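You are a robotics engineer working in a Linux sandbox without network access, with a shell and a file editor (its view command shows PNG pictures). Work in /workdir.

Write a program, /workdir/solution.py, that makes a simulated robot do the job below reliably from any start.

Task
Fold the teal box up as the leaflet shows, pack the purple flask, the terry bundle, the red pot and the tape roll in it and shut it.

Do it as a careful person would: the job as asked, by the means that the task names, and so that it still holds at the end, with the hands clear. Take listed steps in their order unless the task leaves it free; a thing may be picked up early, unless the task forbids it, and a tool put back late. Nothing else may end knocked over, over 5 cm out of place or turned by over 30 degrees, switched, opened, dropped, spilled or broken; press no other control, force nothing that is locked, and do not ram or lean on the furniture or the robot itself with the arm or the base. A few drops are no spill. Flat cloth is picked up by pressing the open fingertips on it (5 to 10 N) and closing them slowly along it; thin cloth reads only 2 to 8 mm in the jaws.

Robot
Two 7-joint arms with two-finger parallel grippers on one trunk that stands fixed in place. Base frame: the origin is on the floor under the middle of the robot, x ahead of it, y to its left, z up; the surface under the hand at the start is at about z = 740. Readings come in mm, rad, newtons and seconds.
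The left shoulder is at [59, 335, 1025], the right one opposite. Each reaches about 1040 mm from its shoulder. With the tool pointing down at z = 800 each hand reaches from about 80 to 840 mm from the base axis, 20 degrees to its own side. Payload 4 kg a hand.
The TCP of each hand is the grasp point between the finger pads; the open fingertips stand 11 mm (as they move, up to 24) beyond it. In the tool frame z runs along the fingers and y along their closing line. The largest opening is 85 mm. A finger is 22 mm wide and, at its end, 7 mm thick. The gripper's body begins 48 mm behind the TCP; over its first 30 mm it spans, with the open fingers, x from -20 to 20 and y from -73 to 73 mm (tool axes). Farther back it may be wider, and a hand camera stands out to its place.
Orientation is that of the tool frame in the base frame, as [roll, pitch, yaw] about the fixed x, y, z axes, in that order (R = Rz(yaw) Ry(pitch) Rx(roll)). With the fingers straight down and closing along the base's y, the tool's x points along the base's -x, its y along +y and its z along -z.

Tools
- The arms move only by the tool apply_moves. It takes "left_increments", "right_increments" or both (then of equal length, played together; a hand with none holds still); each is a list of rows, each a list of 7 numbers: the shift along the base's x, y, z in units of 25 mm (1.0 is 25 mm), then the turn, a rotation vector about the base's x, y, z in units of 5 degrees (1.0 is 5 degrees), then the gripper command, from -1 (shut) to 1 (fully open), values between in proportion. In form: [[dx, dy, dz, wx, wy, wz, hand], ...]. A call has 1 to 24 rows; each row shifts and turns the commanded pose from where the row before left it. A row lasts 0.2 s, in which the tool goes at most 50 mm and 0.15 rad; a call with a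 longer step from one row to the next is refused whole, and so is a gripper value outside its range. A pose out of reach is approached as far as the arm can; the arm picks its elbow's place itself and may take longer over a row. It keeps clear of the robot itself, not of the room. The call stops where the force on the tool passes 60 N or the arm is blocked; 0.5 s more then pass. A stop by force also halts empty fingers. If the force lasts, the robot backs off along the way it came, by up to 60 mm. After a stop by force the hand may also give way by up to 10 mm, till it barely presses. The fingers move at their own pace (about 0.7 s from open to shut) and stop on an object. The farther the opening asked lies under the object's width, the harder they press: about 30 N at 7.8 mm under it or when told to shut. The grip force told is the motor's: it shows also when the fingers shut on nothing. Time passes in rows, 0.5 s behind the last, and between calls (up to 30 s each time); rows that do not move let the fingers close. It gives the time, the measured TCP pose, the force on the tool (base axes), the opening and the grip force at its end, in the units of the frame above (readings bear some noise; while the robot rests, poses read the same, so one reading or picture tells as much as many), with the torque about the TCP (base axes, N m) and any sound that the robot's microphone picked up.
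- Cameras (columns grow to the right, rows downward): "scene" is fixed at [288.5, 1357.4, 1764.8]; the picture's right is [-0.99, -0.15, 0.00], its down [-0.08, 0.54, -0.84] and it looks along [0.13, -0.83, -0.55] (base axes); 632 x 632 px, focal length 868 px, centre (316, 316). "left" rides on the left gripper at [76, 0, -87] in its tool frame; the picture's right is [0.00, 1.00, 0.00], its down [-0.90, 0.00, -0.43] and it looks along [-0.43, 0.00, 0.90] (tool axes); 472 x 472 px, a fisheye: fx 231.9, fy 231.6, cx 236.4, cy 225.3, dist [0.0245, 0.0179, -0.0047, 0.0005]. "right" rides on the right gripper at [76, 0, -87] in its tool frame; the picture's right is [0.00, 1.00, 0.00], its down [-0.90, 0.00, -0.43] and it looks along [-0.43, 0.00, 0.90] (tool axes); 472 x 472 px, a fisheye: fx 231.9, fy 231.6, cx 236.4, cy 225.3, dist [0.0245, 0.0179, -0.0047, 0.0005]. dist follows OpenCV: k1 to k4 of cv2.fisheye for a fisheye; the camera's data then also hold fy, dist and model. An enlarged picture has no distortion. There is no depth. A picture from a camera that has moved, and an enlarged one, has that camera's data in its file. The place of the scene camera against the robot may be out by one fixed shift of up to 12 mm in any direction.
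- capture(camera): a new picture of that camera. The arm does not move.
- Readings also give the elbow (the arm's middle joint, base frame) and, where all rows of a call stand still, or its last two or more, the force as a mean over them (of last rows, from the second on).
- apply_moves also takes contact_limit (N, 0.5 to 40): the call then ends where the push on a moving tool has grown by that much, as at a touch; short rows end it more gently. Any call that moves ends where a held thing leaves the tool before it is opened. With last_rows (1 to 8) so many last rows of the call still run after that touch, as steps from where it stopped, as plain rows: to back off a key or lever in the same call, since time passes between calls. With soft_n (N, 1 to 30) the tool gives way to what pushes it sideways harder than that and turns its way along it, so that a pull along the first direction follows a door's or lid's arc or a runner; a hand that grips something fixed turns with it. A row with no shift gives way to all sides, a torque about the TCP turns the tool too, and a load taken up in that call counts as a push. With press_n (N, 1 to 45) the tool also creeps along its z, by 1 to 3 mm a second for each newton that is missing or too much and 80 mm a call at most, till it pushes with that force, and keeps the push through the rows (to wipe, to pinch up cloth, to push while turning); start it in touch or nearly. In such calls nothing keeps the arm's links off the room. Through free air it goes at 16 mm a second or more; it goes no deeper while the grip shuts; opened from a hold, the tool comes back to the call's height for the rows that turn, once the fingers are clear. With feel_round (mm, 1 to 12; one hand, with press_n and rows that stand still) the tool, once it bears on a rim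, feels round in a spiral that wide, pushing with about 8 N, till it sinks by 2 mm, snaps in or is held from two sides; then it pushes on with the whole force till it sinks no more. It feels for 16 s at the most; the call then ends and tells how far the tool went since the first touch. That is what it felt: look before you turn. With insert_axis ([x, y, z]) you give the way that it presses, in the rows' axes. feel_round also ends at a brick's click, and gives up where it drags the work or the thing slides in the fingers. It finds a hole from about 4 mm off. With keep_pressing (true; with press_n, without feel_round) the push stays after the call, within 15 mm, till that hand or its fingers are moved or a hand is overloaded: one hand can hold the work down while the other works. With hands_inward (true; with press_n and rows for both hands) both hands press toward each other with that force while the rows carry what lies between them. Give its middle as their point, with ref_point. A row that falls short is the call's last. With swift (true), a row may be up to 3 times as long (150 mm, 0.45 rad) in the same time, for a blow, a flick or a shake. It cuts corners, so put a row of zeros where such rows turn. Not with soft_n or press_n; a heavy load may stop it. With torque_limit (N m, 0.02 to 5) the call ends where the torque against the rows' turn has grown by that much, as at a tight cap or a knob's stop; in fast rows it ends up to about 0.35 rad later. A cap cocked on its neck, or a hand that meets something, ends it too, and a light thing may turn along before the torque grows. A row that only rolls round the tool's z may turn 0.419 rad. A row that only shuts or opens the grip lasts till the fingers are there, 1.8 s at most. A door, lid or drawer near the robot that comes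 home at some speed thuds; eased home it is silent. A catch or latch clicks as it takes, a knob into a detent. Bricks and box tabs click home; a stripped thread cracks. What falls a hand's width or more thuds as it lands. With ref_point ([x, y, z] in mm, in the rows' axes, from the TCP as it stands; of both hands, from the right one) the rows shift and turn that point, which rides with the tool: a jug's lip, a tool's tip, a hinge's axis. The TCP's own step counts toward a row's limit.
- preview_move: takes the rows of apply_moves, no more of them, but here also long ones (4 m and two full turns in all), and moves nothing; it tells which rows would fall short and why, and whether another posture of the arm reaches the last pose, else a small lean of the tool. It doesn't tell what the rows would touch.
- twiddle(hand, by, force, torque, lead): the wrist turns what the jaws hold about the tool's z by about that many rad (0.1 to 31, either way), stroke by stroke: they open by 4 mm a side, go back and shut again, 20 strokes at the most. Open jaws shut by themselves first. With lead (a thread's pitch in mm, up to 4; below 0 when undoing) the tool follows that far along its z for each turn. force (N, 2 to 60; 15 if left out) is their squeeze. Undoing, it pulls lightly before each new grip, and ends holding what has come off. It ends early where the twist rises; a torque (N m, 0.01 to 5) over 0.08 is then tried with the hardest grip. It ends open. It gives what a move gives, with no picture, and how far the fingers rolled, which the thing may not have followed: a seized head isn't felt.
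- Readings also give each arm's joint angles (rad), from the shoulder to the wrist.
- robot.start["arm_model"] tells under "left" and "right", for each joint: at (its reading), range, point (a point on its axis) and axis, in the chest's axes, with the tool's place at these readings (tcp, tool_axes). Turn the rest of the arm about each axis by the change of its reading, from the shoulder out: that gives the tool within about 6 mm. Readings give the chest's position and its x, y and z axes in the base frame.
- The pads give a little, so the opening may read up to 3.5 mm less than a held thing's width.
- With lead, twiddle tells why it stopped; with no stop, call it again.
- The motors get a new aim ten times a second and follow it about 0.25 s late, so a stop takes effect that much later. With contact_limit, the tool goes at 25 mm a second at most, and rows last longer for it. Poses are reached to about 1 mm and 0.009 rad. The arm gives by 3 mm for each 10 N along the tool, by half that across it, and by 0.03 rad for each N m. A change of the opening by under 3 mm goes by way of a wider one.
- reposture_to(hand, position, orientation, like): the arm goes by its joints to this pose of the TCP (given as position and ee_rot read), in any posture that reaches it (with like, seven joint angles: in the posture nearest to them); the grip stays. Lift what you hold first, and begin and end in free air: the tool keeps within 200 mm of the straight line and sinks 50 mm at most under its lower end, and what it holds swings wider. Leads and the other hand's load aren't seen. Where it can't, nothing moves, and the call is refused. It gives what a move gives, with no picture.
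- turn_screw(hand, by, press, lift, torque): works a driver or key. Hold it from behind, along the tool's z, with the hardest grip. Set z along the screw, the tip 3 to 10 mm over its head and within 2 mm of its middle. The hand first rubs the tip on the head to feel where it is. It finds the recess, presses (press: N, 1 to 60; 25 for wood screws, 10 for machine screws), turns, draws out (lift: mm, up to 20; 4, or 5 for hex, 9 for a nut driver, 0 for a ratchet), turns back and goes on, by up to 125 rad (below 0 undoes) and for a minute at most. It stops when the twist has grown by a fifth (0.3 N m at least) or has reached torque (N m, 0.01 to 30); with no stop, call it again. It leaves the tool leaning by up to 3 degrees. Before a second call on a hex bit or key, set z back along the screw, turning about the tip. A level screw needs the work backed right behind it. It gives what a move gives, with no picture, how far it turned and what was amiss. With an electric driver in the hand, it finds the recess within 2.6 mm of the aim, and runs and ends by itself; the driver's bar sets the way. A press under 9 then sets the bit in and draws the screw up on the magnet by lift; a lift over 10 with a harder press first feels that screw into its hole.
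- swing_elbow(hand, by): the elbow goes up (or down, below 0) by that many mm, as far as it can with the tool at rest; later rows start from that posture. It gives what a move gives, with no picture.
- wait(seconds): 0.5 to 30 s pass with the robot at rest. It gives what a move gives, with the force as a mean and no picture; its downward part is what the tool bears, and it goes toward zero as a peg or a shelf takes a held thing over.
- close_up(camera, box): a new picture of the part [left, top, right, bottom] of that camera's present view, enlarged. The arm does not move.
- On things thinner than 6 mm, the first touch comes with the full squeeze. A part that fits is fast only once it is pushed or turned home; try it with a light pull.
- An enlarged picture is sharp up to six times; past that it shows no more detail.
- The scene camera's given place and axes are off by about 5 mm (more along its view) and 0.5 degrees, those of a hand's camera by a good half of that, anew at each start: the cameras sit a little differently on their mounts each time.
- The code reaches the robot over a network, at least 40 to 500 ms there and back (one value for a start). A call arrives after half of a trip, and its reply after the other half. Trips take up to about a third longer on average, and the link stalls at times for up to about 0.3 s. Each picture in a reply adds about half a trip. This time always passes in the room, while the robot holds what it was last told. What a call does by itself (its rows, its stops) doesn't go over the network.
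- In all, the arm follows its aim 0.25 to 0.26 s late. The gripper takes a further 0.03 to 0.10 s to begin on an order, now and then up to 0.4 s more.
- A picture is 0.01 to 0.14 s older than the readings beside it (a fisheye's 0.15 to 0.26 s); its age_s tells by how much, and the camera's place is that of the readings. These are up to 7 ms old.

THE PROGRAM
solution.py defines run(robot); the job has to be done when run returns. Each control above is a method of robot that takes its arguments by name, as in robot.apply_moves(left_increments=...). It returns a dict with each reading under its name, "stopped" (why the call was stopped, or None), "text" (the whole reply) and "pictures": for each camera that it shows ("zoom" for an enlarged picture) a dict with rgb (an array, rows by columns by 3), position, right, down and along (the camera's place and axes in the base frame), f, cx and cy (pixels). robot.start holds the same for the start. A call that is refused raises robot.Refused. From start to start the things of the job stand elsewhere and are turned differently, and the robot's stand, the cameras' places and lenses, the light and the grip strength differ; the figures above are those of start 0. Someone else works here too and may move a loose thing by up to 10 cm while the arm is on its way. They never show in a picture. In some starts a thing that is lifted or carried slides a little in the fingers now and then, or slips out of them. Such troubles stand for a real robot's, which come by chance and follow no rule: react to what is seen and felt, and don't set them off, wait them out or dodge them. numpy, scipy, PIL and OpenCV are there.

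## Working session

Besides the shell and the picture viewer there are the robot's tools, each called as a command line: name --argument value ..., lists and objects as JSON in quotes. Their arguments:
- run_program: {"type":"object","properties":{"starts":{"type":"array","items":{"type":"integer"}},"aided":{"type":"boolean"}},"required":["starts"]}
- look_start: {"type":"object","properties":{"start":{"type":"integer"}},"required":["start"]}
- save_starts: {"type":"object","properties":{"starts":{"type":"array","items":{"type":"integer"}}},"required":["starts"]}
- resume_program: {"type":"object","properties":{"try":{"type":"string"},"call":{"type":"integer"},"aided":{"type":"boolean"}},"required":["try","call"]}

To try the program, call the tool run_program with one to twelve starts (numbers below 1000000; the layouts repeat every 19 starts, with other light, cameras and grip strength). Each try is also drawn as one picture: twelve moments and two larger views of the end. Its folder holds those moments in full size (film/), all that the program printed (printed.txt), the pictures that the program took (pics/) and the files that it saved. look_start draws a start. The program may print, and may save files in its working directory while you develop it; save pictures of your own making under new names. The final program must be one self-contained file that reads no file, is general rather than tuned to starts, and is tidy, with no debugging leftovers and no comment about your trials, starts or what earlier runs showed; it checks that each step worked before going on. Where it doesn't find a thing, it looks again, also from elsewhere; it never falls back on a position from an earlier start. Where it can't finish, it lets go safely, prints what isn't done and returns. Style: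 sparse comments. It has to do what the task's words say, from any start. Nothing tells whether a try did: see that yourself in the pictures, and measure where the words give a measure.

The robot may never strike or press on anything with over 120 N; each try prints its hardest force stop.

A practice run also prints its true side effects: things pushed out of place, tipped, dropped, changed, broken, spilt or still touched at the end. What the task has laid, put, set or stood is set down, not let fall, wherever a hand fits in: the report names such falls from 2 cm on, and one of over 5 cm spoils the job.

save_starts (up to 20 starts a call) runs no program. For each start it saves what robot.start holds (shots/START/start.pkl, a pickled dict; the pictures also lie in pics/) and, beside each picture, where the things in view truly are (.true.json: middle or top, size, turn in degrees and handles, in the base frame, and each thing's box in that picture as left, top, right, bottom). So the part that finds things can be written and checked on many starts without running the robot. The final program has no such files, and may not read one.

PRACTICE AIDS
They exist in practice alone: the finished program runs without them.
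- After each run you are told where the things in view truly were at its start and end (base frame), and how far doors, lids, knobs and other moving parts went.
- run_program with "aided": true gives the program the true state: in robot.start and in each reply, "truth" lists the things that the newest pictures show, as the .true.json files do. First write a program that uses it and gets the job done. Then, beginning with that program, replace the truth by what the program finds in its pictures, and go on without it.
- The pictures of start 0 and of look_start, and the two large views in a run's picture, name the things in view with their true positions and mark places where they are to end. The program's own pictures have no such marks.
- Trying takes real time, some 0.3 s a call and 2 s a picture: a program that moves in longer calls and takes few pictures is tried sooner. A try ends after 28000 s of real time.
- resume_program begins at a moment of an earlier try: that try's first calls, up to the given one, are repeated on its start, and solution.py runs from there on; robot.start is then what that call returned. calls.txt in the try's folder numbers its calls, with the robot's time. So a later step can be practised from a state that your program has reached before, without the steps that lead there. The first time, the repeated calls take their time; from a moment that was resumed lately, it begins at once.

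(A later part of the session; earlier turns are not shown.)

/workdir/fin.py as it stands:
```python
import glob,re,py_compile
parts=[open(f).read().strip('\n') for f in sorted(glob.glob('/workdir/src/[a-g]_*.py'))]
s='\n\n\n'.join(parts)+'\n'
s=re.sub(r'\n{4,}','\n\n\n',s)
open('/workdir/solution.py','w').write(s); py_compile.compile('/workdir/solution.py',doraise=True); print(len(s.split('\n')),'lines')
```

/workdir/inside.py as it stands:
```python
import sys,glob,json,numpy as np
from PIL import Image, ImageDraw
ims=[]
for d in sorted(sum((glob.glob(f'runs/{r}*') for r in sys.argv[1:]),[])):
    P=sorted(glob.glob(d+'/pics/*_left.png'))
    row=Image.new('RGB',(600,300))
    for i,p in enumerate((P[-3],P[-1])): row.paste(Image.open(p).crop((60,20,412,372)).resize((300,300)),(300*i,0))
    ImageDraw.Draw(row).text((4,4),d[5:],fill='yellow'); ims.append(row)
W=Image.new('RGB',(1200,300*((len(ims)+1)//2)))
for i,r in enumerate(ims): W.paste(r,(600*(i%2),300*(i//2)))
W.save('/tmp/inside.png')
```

run_program --starts '[300,311,304,305,307,308,309,312]' --aided true

```text
start 300: the program ran to its end; ended at 833 s after 359 calls; force stops 0; side effects: none; picture: runs/060_start300/film.png
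truly, at the start (base frame, mm): teal box middle [595.0, -126.0, 741.0], turned 178.0 degrees; purple flask middle [437.0, 296.0, 753.0], turned 34.0 degrees; teal box inside top [595.0, -128.0, 743.0], turned 178.0 degrees; terry bundle middle [636.0, 150.0, 754.0], turned -86.0 degrees; red pot middle [750.0, 150.0, 752.0], turned 53.0 degrees; tape roll middle [539.0, 164.0, 749.0], turned 115.0 degrees; teal box right side middle [486.0, -122.0, 741.0], turned to 0.0 degrees (shut 90.0, open 0.0); teal box right back ear middle [482.0, -236.0, 741.0], turned to 0.0 degrees (shut 90.0, open 0.0); teal box right front ear middle [491.0, -7.0, 741.0], turned to -0.0 degrees (shut 90.0, open 0.0); teal box back wall middle [591.0, -241.0, 741.0], turned to -0.0 degrees (shut 90.0, open 0.0); teal box inner wall middle [602.0, 46.0, 741.0], turned to 0.0 degrees (shut 90.0, open 0.0); teal box front wall middle [600.0, -11.0, 741.0], turned to -0.0 degrees (shut 90.0, open 0.0); teal box right lid wing middle [487.0, -349.0, 741.0], turned to 0.0 degrees (shut 90.0, open 0.0); teal box wall top middle [601.0, 18.0, 741.0], turned to -0.0 degrees (shut 90.0, open 0.0); teal box lid middle [587.0, -350.0, 741.0], turned to 0.0 degrees (shut 90.0, open 0.0); teal box left side middle [705.0, -130.0, 741.0], turned to 0.0 degrees (shut 90.0, open 0.0)
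truly, at the end (base frame, mm): teal box wall top middle [490.0, -27.0, 792.0], turned to 94.3 degrees (shut 90.0, open 0.0); teal box front wall middle [490.0, -24.0, 767.0], turned to 89.5 degrees (shut 90.0, open 0.0); teal box inner wall middle [489.0, -30.0, 767.0], turned to 86.2 degrees (shut 90.0, open 0.0); teal box lid flap middle [488.0, -35.0, 767.0], turned to 84.6 degrees (shut 90.0, open 0.0); teal box lid middle [471.0, -118.0, 790.0], turned to 93.8 degrees (shut 90.0, open 0.0); teal box right lid wing middle [393.0, -99.0, 770.0], turned to 87.9 degrees (shut 90.0, open 0.0); teal box right side middle [390.0, -94.0, 767.0], turned to 89.7 degrees (shut 90.0, open 0.0); teal box left lid wing middle [550.0, -131.0, 770.0], turned to 87.9 degrees (shut 90.0, open 0.0); teal box left side middle [555.0, -128.0, 767.0], turned to 89.7 degrees (shut 90.0, open 0.0); teal box back wall middle [454.0, -200.0, 767.0], turned to 87.6 degrees (shut 90.0, open 0.0)
truly, parts that move: teal box right side turns from 90 (shut) to 0 (open) degrees: 0 at the start, 0 to 144.4 on the way, 89.7 at the end; teal box right back ear turns from 90 (shut) to 0 (open) degrees: 0 at the start, -22.9 to 168.7 on the way, 90.4 at the end; teal box right front ear turns from 90 (shut) to 0 (open) degrees: -0 at the start, -23 to 162.4 on the way, 89.6 at the end; teal box back wall turns from 90 (shut) to 0 (open) degrees: -0 at the start, -0.2 to 90.5 on the way, 87.6 at the end; teal box inner wall turns from 90 (shut) to 0 (open) degrees: 0 at the start, 0 to 110.2 on the way, 86.2 at the end; teal box front wall turns from 90 (shut) to 0 (open) degrees: -0 at the start, -0 to 90.6 on the way, 89.5 at the end; teal box right lid wing turns from 90 (shut) to 0 (open)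 degrees: 0 at the start, 0 to 143.3 on the way, 87.9 at the end; teal box wall top turns from 90 (shut) to 0 (open) degrees: -0 at the start, -0.1 to 97.4 on the way, 94.3 at the end
   in pur[-35 27 16] ter[34 -42 17] red[-27 -54 15] tap[27 40 12]
end 359 832.4

start 311: the program ran to its end; ended at 801 s after 385 calls; force stops 0; side effects: none; picture: runs/060_start311/film.png
truly, at the start (base frame, mm): teal box middle [472.0, -229.0, 741.0], turned 160.0 degrees; purple flask middle [502.0, 189.0, 753.0], turned 49.0 degrees; teal box inside top [472.0, -230.0, 743.0], turned 160.0 degrees; terry bundle middle [319.0, 86.0, 754.0], turned -27.0 degrees; red pot middle [411.0, 35.0, 752.0], turned 147.0 degrees; tape roll middle [407.0, 216.0, 749.0], turned -80.0 degrees; teal box left side middle [575.0, -266.0, 741.0], turned to 0.0 degrees (shut 90.0, open 0.0); teal box front wall middle [512.0, -121.0, 741.0], turned to -0.0 degrees (shut 90.0, open 0.0); teal box back wall middle [433.0, -336.0, 741.0], turned to -0.0 degrees (shut 90.0, open 0.0); teal box right side middle [369.0, -191.0, 741.0], turned to 0.0 degrees (shut 90.0, open 0.0); teal box wall top middle [521.0, -94.0, 741.0], turned to -0.0 degrees (shut 90.0, open 0.0); teal box left front ear middle [615.0, -158.0, 741.0], turned to -0.0 degrees (shut 90.0, open 0.0); leaflet middle [746.0, -288.0, 873.0], turned -95.0 degrees; teal box left back ear middle [536.0, -373.0, 741.0], turned to 0.0 degrees (shut 90.0, open 0.0); teal box inner wall middle [531.0, -67.0, 741.0], turned to 0.0 degrees (shut 90.0, open 0.0); teal box right front ear middle [409.0, -83.0, 741.0], turned to -0.0 degrees (shut 90.0, open 0.0)
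truly, at the end (base frame, mm): teal box wall top middle [401.0, -56.0, 792.0], turned to 91.7 degrees (shut 90.0, open 0.0); teal box front wall middle [401.0, -53.0, 767.0], turned to 89.5 degrees (shut 90.0, open 0.0); teal box inner wall middle [400.0, -59.0, 767.0], turned to 88.8 degrees (shut 90.0, open 0.0); teal box lid flap middle [400.0, -63.0, 767.0], turned to 86.6 degrees (shut 90.0, open 0.0); teal box lid middle [388.0, -147.0, 790.0], turned to 92.0 degrees (shut 90.0, open 0.0); teal box right lid wing middle [309.0, -133.0, 770.0], turned to 87.9 degrees (shut 90.0, open 0.0); teal box right side middle [305.0, -130.0, 767.0], turned to 89.4 degrees (shut 90.0, open 0.0); teal box left lid wing middle [468.0, -155.0, 770.0], turned to 87.9 degrees (shut 90.0, open 0.0); teal box left side middle [472.0, -153.0, 767.0], turned to 89.4 degrees (shut 90.0, open 0.0); teal box back wall middle [376.0, -230.0, 767.0], turned to 89.5 degrees (shut 90.0, open 0.0); leaflet middle [746.0, -288.0, 873.0], turned -95.0 degrees
truly, parts that move: teal box left side turns from 90 (shut) to 0 (open) degrees: 0 at the start, 0 to 143.9 on the way, 89.4 at the end; teal box front wall turns from 90 (shut) to 0 (open) degrees: -0 at the start, -0 to 90.9 on the way, 89.5 at the end; teal box back wall turns from 90 (shut) to 0 (open) degrees: -0 at the start, -0.2 to 90.5 on the way, 89.5 at the end; teal box right side turns from 90 (shut) to 0 (open) degrees: 0 at the start, 0 to 143 on the way, 89.4 at the end; teal box wall top turns from 90 (shut) to 0 (open) degrees: -0 at the start, -0.8 to 97.2 on the way, 91.7 at the end; teal box left front ear turns from 90 (shut) to 0 (open) degrees: -0 at the start, -21.6 to 162.6 on the way, 89.6 at the end; teal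 box left back ear turns from 90 (shut) to 0 (open) degrees: 0 at the start, -21.5 to 167.1 on the way, 89.6 at the end; teal box inner wall turns from 90 (shut) to 0 (open) degrees: 0 at the start, -1.6 to 109.9 on the way, 88.8 at the end
   in pur[-37 24 16] ter[35 -37 17] red[-23 -57 15] tap[24 41 12]
end 385 801.0

start 304: the program ran to its end; ended at 875 s after 397 calls; force stops 0; side effects: none; picture: runs/060_start304/film.png
truly, at the start (base frame, mm): teal box middle [414.0, -186.0, 741.0], turned -176.0 degrees; purple flask middle [436.0, 111.0, 753.0], turned 8.0 degrees; teal box inside top [414.0, -187.0, 743.0], turned -176.0 degrees; terry bundle middle [442.0, 251.0, 754.0], turned 179.0 degrees; red pot middle [566.0, 131.0, 752.0], turned 152.0 degrees; tape roll middle [775.0, 137.0, 749.0], turned 11.0 degrees; teal box front wall middle [405.0, -71.0, 741.0], turned to -0.0 degrees (shut 90.0, open 0.0); teal box left side middle [523.0, -178.0, 741.0], turned to 0.0 degrees (shut 90.0, open 0.0); teal box wall top middle [403.0, -43.0, 741.0], turned to -0.0 degrees (shut 90.0, open 0.0); teal box left front ear middle [515.0, -63.0, 741.0], turned to -0.0 degrees (shut 90.0, open 0.0); teal box right side middle [305.0, -194.0, 741.0], turned to -0.0 degrees (shut 90.0, open 0.0); teal box inner wall middle [401.0, -14.0, 741.0], turned to -0.0 degrees (shut 90.0, open 0.0); teal box back wall middle [423.0, -300.0, 741.0], turned to -0.0 degrees (shut 90.0, open 0.0); teal box right front ear middle [296.0, -79.0, 741.0], turned to -0.0 degrees (shut 90.0, open 0.0); teal box left back ear middle [532.0, -291.0, 741.0], turned to 0.0 degrees (shut 90.0, open 0.0); teal box right back ear middle [313.0, -308.0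, 741.0], turned to 0.0 degrees (shut 90.0, open 0.0)
truly, at the end (base frame, mm): teal box wall top middle [427.0, -39.0, 793.0], turned to 88.4 degrees (shut 90.0, open 0.0); teal box lid flap middle [426.0, -46.0, 769.0], turned to 86.7 degrees (shut 90.0, open 0.0); teal box front wall middle [427.0, -36.0, 767.0], turned to 89.5 degrees (shut 90.0, open 0.0); teal box inner wall middle [426.0, -42.0, 768.0], turned to 92.1 degrees (shut 90.0, open 0.0); teal box lid middle [415.0, -130.0, 791.0], turned to 91.9 degrees (shut 90.0, open 0.0); teal box right lid wing middle [335.0, -116.0, 771.0], turned to 87.9 degrees (shut 90.0, open 0.0); teal box right side middle [332.0, -113.0, 767.0], turned to 89.3 degrees (shut 90.0, open 0.0); teal box left lid wing middle [494.0, -138.0, 771.0], turned to 87.9 degrees (shut 90.0, open 0.0); teal box left side middle [499.0, -136.0, 767.0], turned to 89.3 degrees (shut 90.0, open 0.0); teal box back wall middle [403.0, -213.0, 767.0], turned to 88.9 degrees (shut 90.0, open 0.0); leaflet middle [784.0, -147.0, 873.0], turned -105.0 degrees
truly, parts that move: teal box front wall turns from 90 (shut) to 0 (open) degrees: -0 at the start, -0 to 90.6 on the way, 89.5 at the end; teal box left side turns from 90 (shut) to 0 (open) degrees: 0 at the start, 0 to 144.9 on the way, 89.3 at the end; teal box wall top turns from 90 (shut) to 0 (open) degrees: -0 at the start, -0.8 to 97.9 on the way, 88.4 at the end; teal box left front ear turns from 90 (shut) to 0 (open) degrees: -0 at the start, -24.3 to 164.4 on the way, 89.6 at the end; teal box right side turns from 90 (shut) to 0 (open) degrees: -0 at the start, -0 to 145.4 on the way, 89.3 at the end; teal box inner wall turns from 90 (shut) to 0 (open) degrees: -0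 at the start, -0.9 to 109.9 on the way, 92.1 at the end; teal box back wall turns from 90 (shut) to 0 (open) degrees: -0 at the start, -0.3 to 90.5 on the way, 88.9 at the end; teal box right front ear turns from 90 (shut) to 0 (open) degrees: -0 at the start, -25.8 to 163.9 on the way, 89.6 at the end
  TROUBLE fold the near wing it stands at only 56 degrees @ 234 fold_in_air [1249]
   in pur[-35 21 16] ter[35 -42 17] red[-26 -59 15] tap[25 41 12]
end 397 874.0

start 305: the program ran to its end; ended at 897 s after 432 calls; force stops 0; side effects: none; picture: runs/060_start305/film.png
truly, at the start (base frame, mm): teal box middle [490.0, -245.0, 741.0], turned 166.0 degrees; purple flask middle [408.0, 144.0, 753.0], turned 73.0 degrees; teal box inside top [490.0, -246.0, 743.0], turned 166.0 degrees; terry bundle middle [545.0, 170.0, 754.0], turned 85.0 degrees; red pot middle [750.0, 55.0, 752.0], turned -137.0 degrees; tape roll middle [549.0, 10.0, 749.0], turned 143.0 degrees; teal box right side middle [384.0, -217.0, 741.0], turned to 0.0 degrees (shut 90.0, open 0.0); teal box back wall middle [462.0, -356.0, 741.0], turned to -0.0 degrees (shut 90.0, open 0.0); teal box left side middle [597.0, -272.0, 741.0], turned to 0.0 degrees (shut 90.0, open 0.0); teal box front wall middle [519.0, -133.0, 741.0], turned to -0.0 degrees (shut 90.0, open 0.0); teal box wall top middle [526.0, -105.0, 741.0], turned to -0.0 degrees (shut 90.0, open 0.0); teal box right back ear middle [356.0, -328.0, 741.0], turned to 0.0 degrees (shut 90.0, open 0.0); teal box right front ear middle [413.0, -106.0, 741.0], turned to -0.0 degrees (shut 90.0, open 0.0); teal box left back ear middle [568.0, -383.0, 741.0], turned to 0.0 degrees (shut 90.0, open 0.0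); teal box left front ear middle [625.0, -160.0, 741.0], turned to -0.0 degrees (shut 90.0, open 0.0); teal box inner wall middle [533.0, -78.0, 741.0], turned to 0.0 degrees (shut 90.0, open 0.0)
truly, at the end (base frame, mm): teal box wall top middle [426.0, -39.0, 793.0], turned to 90.4 degrees (shut 90.0, open 0.0); teal box lid flap middle [425.0, -46.0, 769.0], turned to 86.3 degrees (shut 90.0, open 0.0); teal box front wall middle [427.0, -35.0, 767.0], turned to 89.5 degrees (shut 90.0, open 0.0); teal box inner wall middle [426.0, -42.0, 767.0], turned to 90.1 degrees (shut 90.0, open 0.0); teal box lid middle [414.0, -130.0, 791.0], turned to 92.2 degrees (shut 90.0, open 0.0); teal box right lid wing middle [335.0, -116.0, 771.0], turned to 87.9 degrees (shut 90.0, open 0.0); teal box right side middle [331.0, -112.0, 767.0], turned to 89.3 degrees (shut 90.0, open 0.0); teal box left lid wing middle [494.0, -138.0, 771.0], turned to 87.9 degrees (shut 90.0, open 0.0); teal box left side middle [498.0, -135.0, 767.0], turned to 89.3 degrees (shut 90.0, open 0.0); teal box back wall middle [403.0, -213.0, 767.0], turned to 88.5 degrees (shut 90.0, open 0.0)
truly, parts that move: teal box right side turns from 90 (shut) to 0 (open) degrees: 0 at the start, 0 to 144.2 on the way, 89.3 at the end; teal box back wall turns from 90 (shut) to 0 (open) degrees: -0 at the start, -0.3 to 90.5 on the way, 88.5 at the end; teal box left side turns from 90 (shut) to 0 (open) degrees: 0 at the start, 0 to 144.4 on the way, 89.3 at the end; teal box front wall turns from 90 (shut) to 0 (open) degrees: -0 at the start, -0 to 90.6 on the way, 89.5 at the end; teal box wall top turns from 90 (shut) to 0 (open) degrees: -0 at the start, -0.9 to 97.9 on the way, 90.4 at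 the end; teal box right back ear turns from 90 (shut) to 0 (open) degrees: 0 at the start, -22.3 to 165.1 on the way, 89.5 at the end; teal box right front ear turns from 90 (shut) to 0 (open) degrees: -0 at the start, -22.3 to 168 on the way, 89.6 at the end; teal box left back ear turns from 90 (shut) to 0 (open) degrees: 0 at the start, -22.8 to 167.7 on the way, 91.4 at the end
   size tap [-7 261 9] tilt 0 est pitch 0 err [1 0 2]  gap 12
   aside tape roll @ 20
  TROUBLE pack the tape roll the tape roll has slipped out of the fingers @ 365 pack [1446, 1428, 1369]
   size tap [0 235 9] tilt 0 est pitch 0 err [1 0 2]  gap 12
   in pur[-34 24 16] ter[36 -38 17] red[-24 -54 15] tap[30 39 12]
end 432 896.3

start 307: the program ran to its end; ended at 916 s after 388 calls; force stops 0; side effects: none; picture: runs/060_start307/film.png
truly, at the start (base frame, mm): teal box middle [550.0, -269.0, 741.0], turned 138.0 degrees; purple flask middle [682.0, 113.0, 753.0], turned 28.0 degrees; teal box inside top [549.0, -270.0, 743.0], turned 138.0 degrees; terry bundle middle [544.0, 75.0, 754.0], turned 12.0 degrees; red pot middle [562.0, -18.0, 752.0], turned 38.0 degrees; tape roll middle [432.0, 130.0, 749.0], turned -147.0 degrees; teal box right side middle [468.0, -196.0, 741.0], turned to 0.0 degrees (shut 90.0, open 0.0); teal box right back ear middle [392.0, -280.0, 741.0], turned to 0.0 degrees (shut 90.0, open 0.0); teal box back wall middle [473.0, -354.0, 741.0], turned to -0.0 degrees (shut 90.0, open 0.0); teal box right front ear middle [545.0, -110.0, 741.0], turned to -0.0 degrees (shut 90.0, open 0.0); teal box front wall middle [627.0, -184.0, 741.0], turned to -0.0 degrees (shut 90.0, open 0.0); teal box left side middle [631.0, -343.0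, 741.0], turned to -0.0 degrees (shut 90.0, open 0.0); teal box left back ear middle [554.0, -427.0, 741.0], turned to 0.0 degrees (shut 90.0, open 0.0); teal box wall top middle [646.0, -162.0, 741.0], turned to -0.0 degrees (shut 90.0, open 0.0); teal box right lid wing middle [323.0, -371.0, 741.0], turned to 0.0 degrees (shut 90.0, open 0.0); teal box lid middle [399.0, -436.0, 741.0], turned to -0.0 degrees (shut 90.0, open 0.0)
truly, at the end (base frame, mm): teal box wall top middle [490.0, -21.0, 792.0], turned to 91.8 degrees (shut 90.0, open 0.0); teal box front wall middle [490.0, -18.0, 767.0], turned to 89.5 degrees (shut 90.0, open 0.0); teal box inner wall middle [489.0, -25.0, 767.0], turned to 88.7 degrees (shut 90.0, open 0.0); teal box lid flap middle [488.0, -28.0, 767.0], turned to 86.4 degrees (shut 90.0, open 0.0); teal box lid middle [472.0, -111.0, 790.0], turned to 92.3 degrees (shut 90.0, open 0.0); teal box right lid wing middle [394.0, -93.0, 770.0], turned to 87.9 degrees (shut 90.0, open 0.0); teal box right side middle [391.0, -90.0, 767.0], turned to 89.4 degrees (shut 90.0, open 0.0); teal box left lid wing middle [551.0, -124.0, 770.0], turned to 87.9 degrees (shut 90.0, open 0.0); teal box left side middle [556.0, -122.0, 767.0], turned to 89.4 degrees (shut 90.0, open 0.0); teal box back wall middle [456.0, -194.0, 767.0], turned to 89.3 degrees (shut 90.0, open 0.0)
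truly, parts that move: teal box right side turns from 90 (shut) to 0 (open) degrees: 0 at the start, -0.1 to 145.3 on the way, 89.4 at the end; teal box right back ear turns from 90 (shut) to 0 (open) degrees: 0 at the start, -25.5 to 167.8 on the way, 89.8 at the end; teal box back wall turns from 90 (shut) to 0 (open) degrees: -0 at the start, -0.3 to 90.5 on the way, 89.3 at the end; teal box right front ear turns from 90 (shut) to 0 (open) degrees: -0 at the start, -25.5 to 162.2 on the way, 89.6 at the end; teal box front wall turns from 90 (shut) to 0 (open) degrees: -0 at the start, -0 to 90.8 on the way, 89.5 at the end; teal box left side turns from 90 (shut) to 0 (open) degrees: -0 at the start, -0 to 142.2 on the way, 89.4 at the end; teal box left back ear turns from 90 (shut) to 0 (open) degrees: 0 at the start, -17 to 166.7 on the way, 89.6 at the end; teal box wall top turns from 90 (shut) to 0 (open) degrees: -0 at the start, -1 to 97.2 on the way, 91.8 at the end
   size red [-159 194 12] tilt 0 est pitch 0 err [1 0 2]  gap 12
   aside red pot @ 20
   in pur[-34 24 16] ter[34 -39 17] red[-25 -54 15] tap[30 43 12]
end 388 915.3

start 308: the program ran to its end; ended at 856 s after 357 calls; force stops 0; side effects: none; picture: runs/060_start308/film.png
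truly, at the start (base frame, mm): teal box middle [534.0, -121.0, 741.0], turned 180.0 degrees; purple flask middle [366.0, 135.0, 753.0], turned 46.0 degrees; teal box inside top [534.0, -122.0, 743.0], turned 180.0 degrees; terry bundle middle [474.0, 153.0, 754.0], turned 172.0 degrees; red pot middle [519.0, 247.0, 752.0], turned -52.0 degrees; tape roll middle [415.0, 252.0, 749.0], turned 116.0 degrees; teal box right side middle [425.0, -120.0, 741.0], turned to 0.0 degrees (shut 90.0, open 0.0); teal box right front ear middle [426.0, -5.0, 741.0], turned to -0.0 degrees (shut 90.0, open 0.0); teal box front wall middle [535.0, -6.0, 741.0], turned to -0.0 degrees (shut 90.0, open 0.0); teal box wall top middle [536.0, 23.0, 741.0], turned to -0.0 degrees (shut 90.0, open 0.0); teal box right back ear middle [424.0, -234.0, 741.0], turned to 0.0 degrees (shut 90.0, open 0.0); teal box inner wall middle [536.0, 51.0, 741.0], turned to -0.0 degrees (shut 90.0, open 0.0); teal box back wall middle [534.0, -235.0, 741.0], turned to -0.0 degrees (shut 90.0, open 0.0); teal box left side middle [644.0, -122.0, 741.0], turned to 0.0 degrees (shut 90.0, open 0.0); teal box left front ear middle [645.0, -7.0, 741.0], turned to -0.0 degrees (shut 90.0, open 0.0); teal box left back ear middle [643.0, -236.0, 741.0], turned to 0.0 degrees (shut 90.0, open 0.0)
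truly, at the end (base frame, mm): teal box wall top middle [402.0, -24.0, 792.0], turned to 91.1 degrees (shut 90.0, open 0.0); teal box front wall middle [403.0, -21.0, 767.0], turned to 89.5 degrees (shut 90.0, open 0.0); teal box lid flap middle [402.0, -31.0, 768.0], turned to 87.0 degrees (shut 90.0, open 0.0); teal box inner wall middle [402.0, -28.0, 767.0], turned to 89.4 degrees (shut 90.0, open 0.0); teal box lid middle [396.0, -116.0, 791.0], turned to 91.7 degrees (shut 90.0, open 0.0); teal box right lid wing middle [316.0, -107.0, 771.0], turned to 87.9 degrees (shut 90.0, open 0.0); teal box right side middle [312.0, -104.0, 767.0], turned to 89.4 degrees (shut 90.0, open 0.0); teal box left lid wing middle [476.0, -118.0, 771.0], turned to 87.9 degrees (shut 90.0, open 0.0); teal box left side middle [480.0, -116.0, 767.0], turned to 89.4 degrees (shut 90.0, open 0.0); teal box back wall middle [390.0, -199.0, 767.0], turned to 89.5 degrees (shut 90.0, open 0.0)
truly, parts that move: teal box right side turns from 90 (shut) to 0 (open) degrees: 0 at the start, 0 to 145.1 on the way, 89.4 at the end; teal box right front ear turns from 90 (shut) to 0 (open) degrees: -0 at the start, -25 to 166.6 on the way, 89.6 at the end; teal box front wall turns from 90 (shut) to 0 (open) degrees: -0 at the start, -0 to 90.7 on the way, 89.5 at the end; teal box wall top turns from 90 (shut) to 0 (open) degrees: -0 at the start, -1.6 to 97.3 on the way, 91.1 at the end; teal box right back ear turns from 90 (shut) to 0 (open) degrees: 0 at the start, -25 to 165.9 on the way, 89.6 at the end; teal box inner wall turns from 90 (shut) to 0 (open) degrees: -0 at the start, -1.3 to 109.2 on the way, 89.4 at the end; teal box back wall turns from 90 (shut) to 0 (open) degrees: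 -0 at the start, -0.3 to 90.5 on the way, 89.5 at the end; teal box left side turns from 90 (shut) to 0 (open) degrees: 0 at the start, 0 to 142.4 on the way, 89.4 at the end
   in pur[-39 24 16] ter[35 -36 17] red[-26 -56 15] tap[28 38 12]
end 357 855.2

start 309: the program ran to its end; ended at 820 s after 367 calls; force stops 0; side effects: none; picture: runs/060_start309/film.png
truly, at the start (base frame, mm): teal box middle [433.0, -179.0, 741.0], turned 168.0 degrees; purple flask middle [395.0, 160.0, 753.0], turned 9.0 degrees; teal box inside top [432.0, -180.0, 743.0], turned 168.0 degrees; terry bundle middle [531.0, 292.0, 754.0], turned -31.0 degrees; red pot middle [445.0, 83.0, 752.0], turned 166.0 degrees; tape roll middle [569.0, 190.0, 749.0], turned 38.0 degrees; teal box front wall middle [458.0, -67.0, 741.0], turned to -0.0 degrees (shut 90.0, open 0.0); teal box wall top middle [464.0, -38.0, 741.0], turned to -0.0 degrees (shut 90.0, open 0.0); teal box inner wall middle [470.0, -11.0, 741.0], turned to 0.0 degrees (shut 90.0, open 0.0); teal box right front ear middle [351.0, -43.0, 741.0], turned to -0.0 degrees (shut 90.0, open 0.0); teal box right side middle [326.0, -155.0, 741.0], turned to 0.0 degrees (shut 90.0, open 0.0); teal box left front ear middle [565.0, -90.0, 741.0], turned to -0.0 degrees (shut 90.0, open 0.0); teal box left side middle [540.0, -202.0, 741.0], turned to 0.0 degrees (shut 90.0, open 0.0); leaflet middle [682.0, -230.0, 873.0], turned -91.0 degrees; teal box back wall middle [408.0, -291.0, 741.0], turned to -0.0 degrees (shut 90.0, open 0.0); teal box right back ear middle [301.0, -267.0, 741.0], turned to 0.0 degrees (shut 90.0, open 0.0)
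truly, at the end (base frame, mm): teal box wall top middle [394.0, -24.0, 793.0], turned to 89.8 degrees (shut 90.0, open 0.0); teal box front wall middle [394.0, -20.0, 767.0], turned to 89.5 degrees (shut 90.0, open 0.0); teal box lid flap middle [393.0, -30.0, 768.0], turned to 87.4 degrees (shut 90.0, open 0.0); teal box inner wall middle [394.0, -27.0, 767.0], turned to 90.7 degrees (shut 90.0, open 0.0); teal box lid middle [388.0, -115.0, 791.0], turned to 91.3 degrees (shut 90.0, open 0.0); teal box right lid wing middle [308.0, -107.0, 771.0], turned to 87.9 degrees (shut 90.0, open 0.0); teal box right side middle [304.0, -104.0, 767.0], turned to 89.3 degrees (shut 90.0, open 0.0); teal box left lid wing middle [468.0, -117.0, 771.0], turned to 87.9 degrees (shut 90.0, open 0.0); teal box left side middle [473.0, -115.0, 767.0], turned to 89.3 degrees (shut 90.0, open 0.0); teal box back wall middle [383.0, -198.0, 767.0], turned to 89.7 degrees (shut 90.0, open 0.0); leaflet middle [682.0, -230.0, 873.0], turned -91.0 degrees
truly, parts that move: teal box front wall turns from 90 (shut) to 0 (open) degrees: -0 at the start, -0.1 to 90.6 on the way, 89.5 at the end; teal box wall top turns from 90 (shut) to 0 (open) degrees: -0 at the start, -0.2 to 97.9 on the way, 89.8 at the end; teal box inner wall turns from 90 (shut) to 0 (open) degrees: 0 at the start, 0 to 109.7 on the way, 90.7 at the end; teal box right front ear turns from 90 (shut) to 0 (open) degrees: -0 at the start, -24.6 to 166.8 on the way, 89.6 at the end; teal box right side turns from 90 (shut) to 0 (open) degrees: 0 at the start, 0 to 145 on the way, 89.3 at the end; teal box left front ear turns from 90 (shut) to 0 (open) degrees: -0 at the start, -22.7 to 165.1 on the way, 89.6 at the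 end; teal box left side turns from 90 (shut) to 0 (open) degrees: 0 at the start, 0 to 144.3 on the way, 89.3 at the end; teal box back wall turns from 90 (shut) to 0 (open) degrees: -0 at the start, -0.5 to 90.5 on the way, 89.7 at the end
   in pur[-35 25 16] ter[35 -36 17] red[-23 -59 15] tap[27 43 12]
end 367 818.9

start 312: the program ran to its end; ended at 843 s after 398 calls; force stops 0; side effects: none; picture: runs/060_start312/film.png
truly, at the start (base frame, mm): teal box middle [589.0, -224.0, 741.0], turned 179.0 degrees; purple flask middle [453.0, 89.0, 753.0], turned 0.0 degrees; teal box inside top [589.0, -226.0, 743.0], turned 179.0 degrees; terry bundle middle [660.0, 188.0, 754.0], turned -59.0 degrees; red pot middle [733.0, 27.0, 752.0], turned -146.0 degrees; tape roll middle [578.0, 72.0, 749.0], turned -33.0 degrees; teal box right side middle [479.0, -223.0, 741.0], turned to 0.0 degrees (shut 90.0, open 0.0); teal box right back ear middle [478.0, -338.0, 741.0], turned to 0.0 degrees (shut 90.0, open 0.0); teal box back wall middle [588.0, -339.0, 741.0], turned to -0.0 degrees (shut 90.0, open 0.0); teal box right front ear middle [480.0, -108.0, 741.0], turned to -0.0 degrees (shut 90.0, open 0.0); teal box right lid wing middle [487.0, -451.0, 741.0], turned to 0.0 degrees (shut 90.0, open 0.0); teal box front wall middle [590.0, -109.0, 741.0], turned to -0.0 degrees (shut 90.0, open 0.0); teal box lid middle [587.0, -449.0, 741.0], turned to 0.0 degrees (shut 90.0, open 0.0); teal box wall top middle [590.0, -81.0, 741.0], turned to -0.0 degrees (shut 90.0, open 0.0); teal box left side middle [699.0, -225.0, 741.0], turned to 0.0 degrees (shut 90.0, open 0.0); teal box left back ear middle [697.0, -339.0, 741.0],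 turned to 0.0 degrees (shut 90.0, open 0.0)
truly, at the end (base frame, mm): teal box wall top middle [497.0, -22.0, 792.0], turned to 94.6 degrees (shut 90.0, open 0.0); teal box front wall middle [497.0, -18.0, 767.0], turned to 89.5 degrees (shut 90.0, open 0.0); teal box inner wall middle [496.0, -25.0, 767.0], turned to 85.9 degrees (shut 90.0, open 0.0); teal box lid flap middle [495.0, -29.0, 767.0], turned to 85.2 degrees (shut 90.0, open 0.0); teal box lid middle [479.0, -113.0, 790.0], turned to 93.3 degrees (shut 90.0, open 0.0); teal box right lid wing middle [401.0, -95.0, 770.0], turned to 88.0 degrees (shut 90.0, open 0.0); teal box right side middle [398.0, -90.0, 767.0], turned to 89.8 degrees (shut 90.0, open 0.0); teal box left lid wing middle [559.0, -125.0, 770.0], turned to 88.0 degrees (shut 90.0, open 0.0); teal box left side middle [563.0, -122.0, 767.0], turned to 89.8 degrees (shut 90.0, open 0.0); teal box back wall middle [464.0, -194.0, 767.0], turned to 88.3 degrees (shut 90.0, open 0.0)
truly, parts that move: teal box right side turns from 90 (shut) to 0 (open) degrees: 0 at the start, 0 to 144.2 on the way, 89.8 at the end; teal box right back ear turns from 90 (shut) to 0 (open) degrees: 0 at the start, -22.4 to 165.8 on the way, 89.9 at the end; teal box back wall turns from 90 (shut) to 0 (open) degrees: -0 at the start, -0.1 to 90.5 on the way, 88.3 at the end; teal box right front ear turns from 90 (shut) to 0 (open) degrees: -0 at the start, -22.4 to 163.6 on the way, 89.6 at the end; teal box right lid wing turns from 90 (shut) to 0 (open) degrees: 0 at the start, -0.1 to 142.2 on the way, 88 at the end; teal box front wall turns from 90 (shut) to 0 (open) degrees: -0 at the start, -0 to 90.6 on the way, 89.5 at the end; teal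 box lid turns from 90 (shut) to 0 (open) degrees: 0 at the start, -3.1 to 93.3 on the way, 93.3 at the end; teal box wall top turns from 90 (shut) to 0 (open) degrees: -0 at the start, -0.9 to 98 on the way, 94.6 at the end
  TROUBLE pack the terry bundle the terry bundle has slipped out of the fingers @ 295 pack [1446, 1422, 1365]
   size ter [119 327 14] tilt 0 est pitch 0 err [1 0 2] yaw 0 gap 12
   in pur[-34 23 16] ter[35 -40 17] red[-23 -55 15] tap[28 39 12]
end 398 842.0
```

```bash
cd /workdir; grep -n -A14 "back wall @" runs/060_start304/dev.txt | cut -c1-200; python3 inside.py 060
```

```text
18:raise the back wall @189   drag [-16 15 -12] got [-19 16 -12] at [413 -177 -8]
19-   @208 est back=0 s+=89 s-=90 ERR[1.5 -0.2 -0.3] tilt0
20-   @220 est back=35 ERR[1.0 -2.6 -0.6] tilt0
21-near wing @220   @223 est back=35 ERR[1.0 -2.3 -0.6] tilt0
22-   @234 est w-=56 flap=-9 ERR[0.8 -1.6 0.2] tilt1
23-  TROUBLE fold the near wing it stands at only 56 degrees @ 234 fold_in_air [1249]
24-   @244 est back=30 lid=7
25-   @251 est back=31 inner=98 ERR[1.4 -1.7 -0.2] tilt0
26-   @254 est w-=86 ERR[1.7 -1.6 -0.1] tilt0
27-far wing @254   drag [1 49 1] got [1 48 1] at [416 -128 -8]
28-   @275 est back=30
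29-   @286 est w+=84 ERR[1.5 -0.5 -0.3] tilt1
30-flap @286   @289 est back=30 ERR[1.5 -0.8 -0.3] tilt1
31-   @300 est flap=58 flap=57 ERR[1.8 -0.6 -0.3] tilt0
32-pack the purple flask @300pack the terry bundle @319pack the red pot @335pack the tape roll @351   in pur[-35 21 16] ter[35 -42 17] red[-26 -59 15] tap[25 41 12]
```

View /tmp/inside.png

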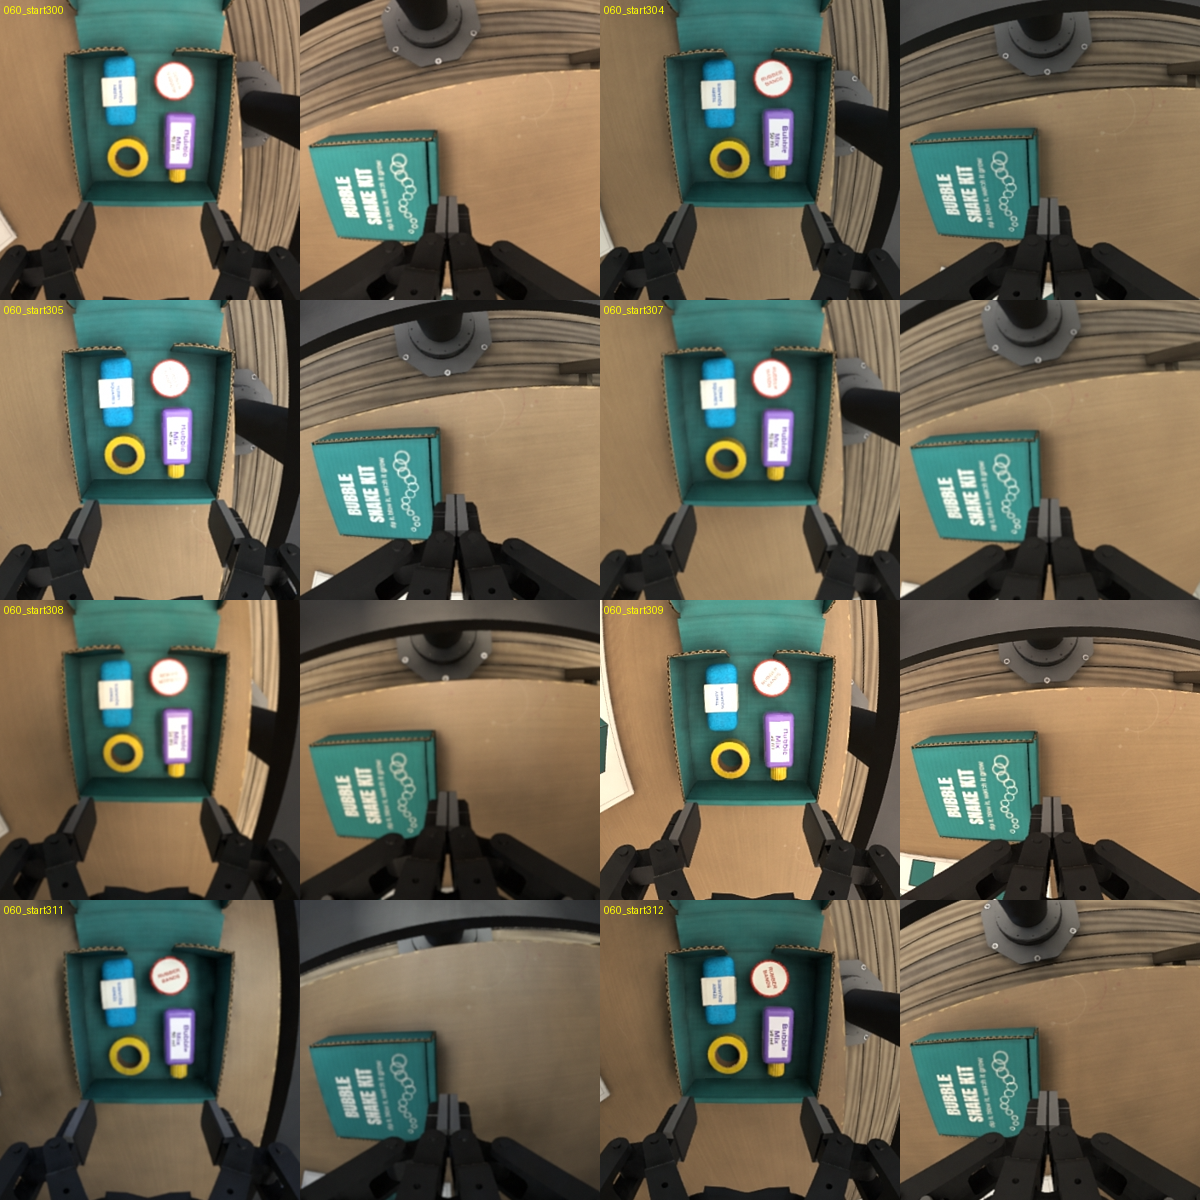

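```bash
cd /workdir; cp -r src src_v6; python3 fin.py; python3 -m pyflakes solution.py 2>&1 | head; grep -nE "open\(|pickle|truth|import " solution.py; grep -nE "^\s*#|  # " solution.py; awk 'length>120' solution.py | wc -l; md5sum solution.py
```

```text
1564 lines
python3.13: No module named pyflakes
6:import re
7:from collections import namedtuple
8:from contextlib import suppress
9:from itertools import product
11:import cv2
12:import numpy as np
13:from scipy.optimize import least_squares
14:from scipy.spatial.transform import Rotation
118:# ---------------------------------------------------------------- seeing
148:        # Zero on wood and on dark things alike, so that half its height marks the card's edge.
364:                # Glare can wash out a colour; where the thing is expected, its outline is enough.
384:        # A wall that hides part of a flat thing can make it seem to lean.
427:# ---------------------------------------------------------------- moving
598:                # Card that slides between the fingers stops a call too; the caller checks what it holds.
607:# ---------------------------------------------------------------- where the box has to lie
634:# A panel of the lid is folded in the air: where the fingertips lie on the flat blank, the way that the hand comes
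635:# from, the side of its camera, the angles of the back wall and the panel when folded, and the least that must stay.
735:            # The fingers must come down clearly on the table or clearly off it.
739:            # Any farther to the left, the arms meet.
742:            # Turned any farther, the right wrist runs out of roll.
761:# ---------------------------------------------------------------- the job
807:    # -- looking
883:    # -- small moves
991:    # -- folding
1251:    # -- packing
1396:            # The hand takes out some of the pitch; the table turns the thing the rest of the way in the fingers.
1448:    # -- shutting
1489:        # Each grip on the front wall has eased its inner half up a little.
0
3babc877366be2e9ccc6998fc5e4fbec  solution.py
```

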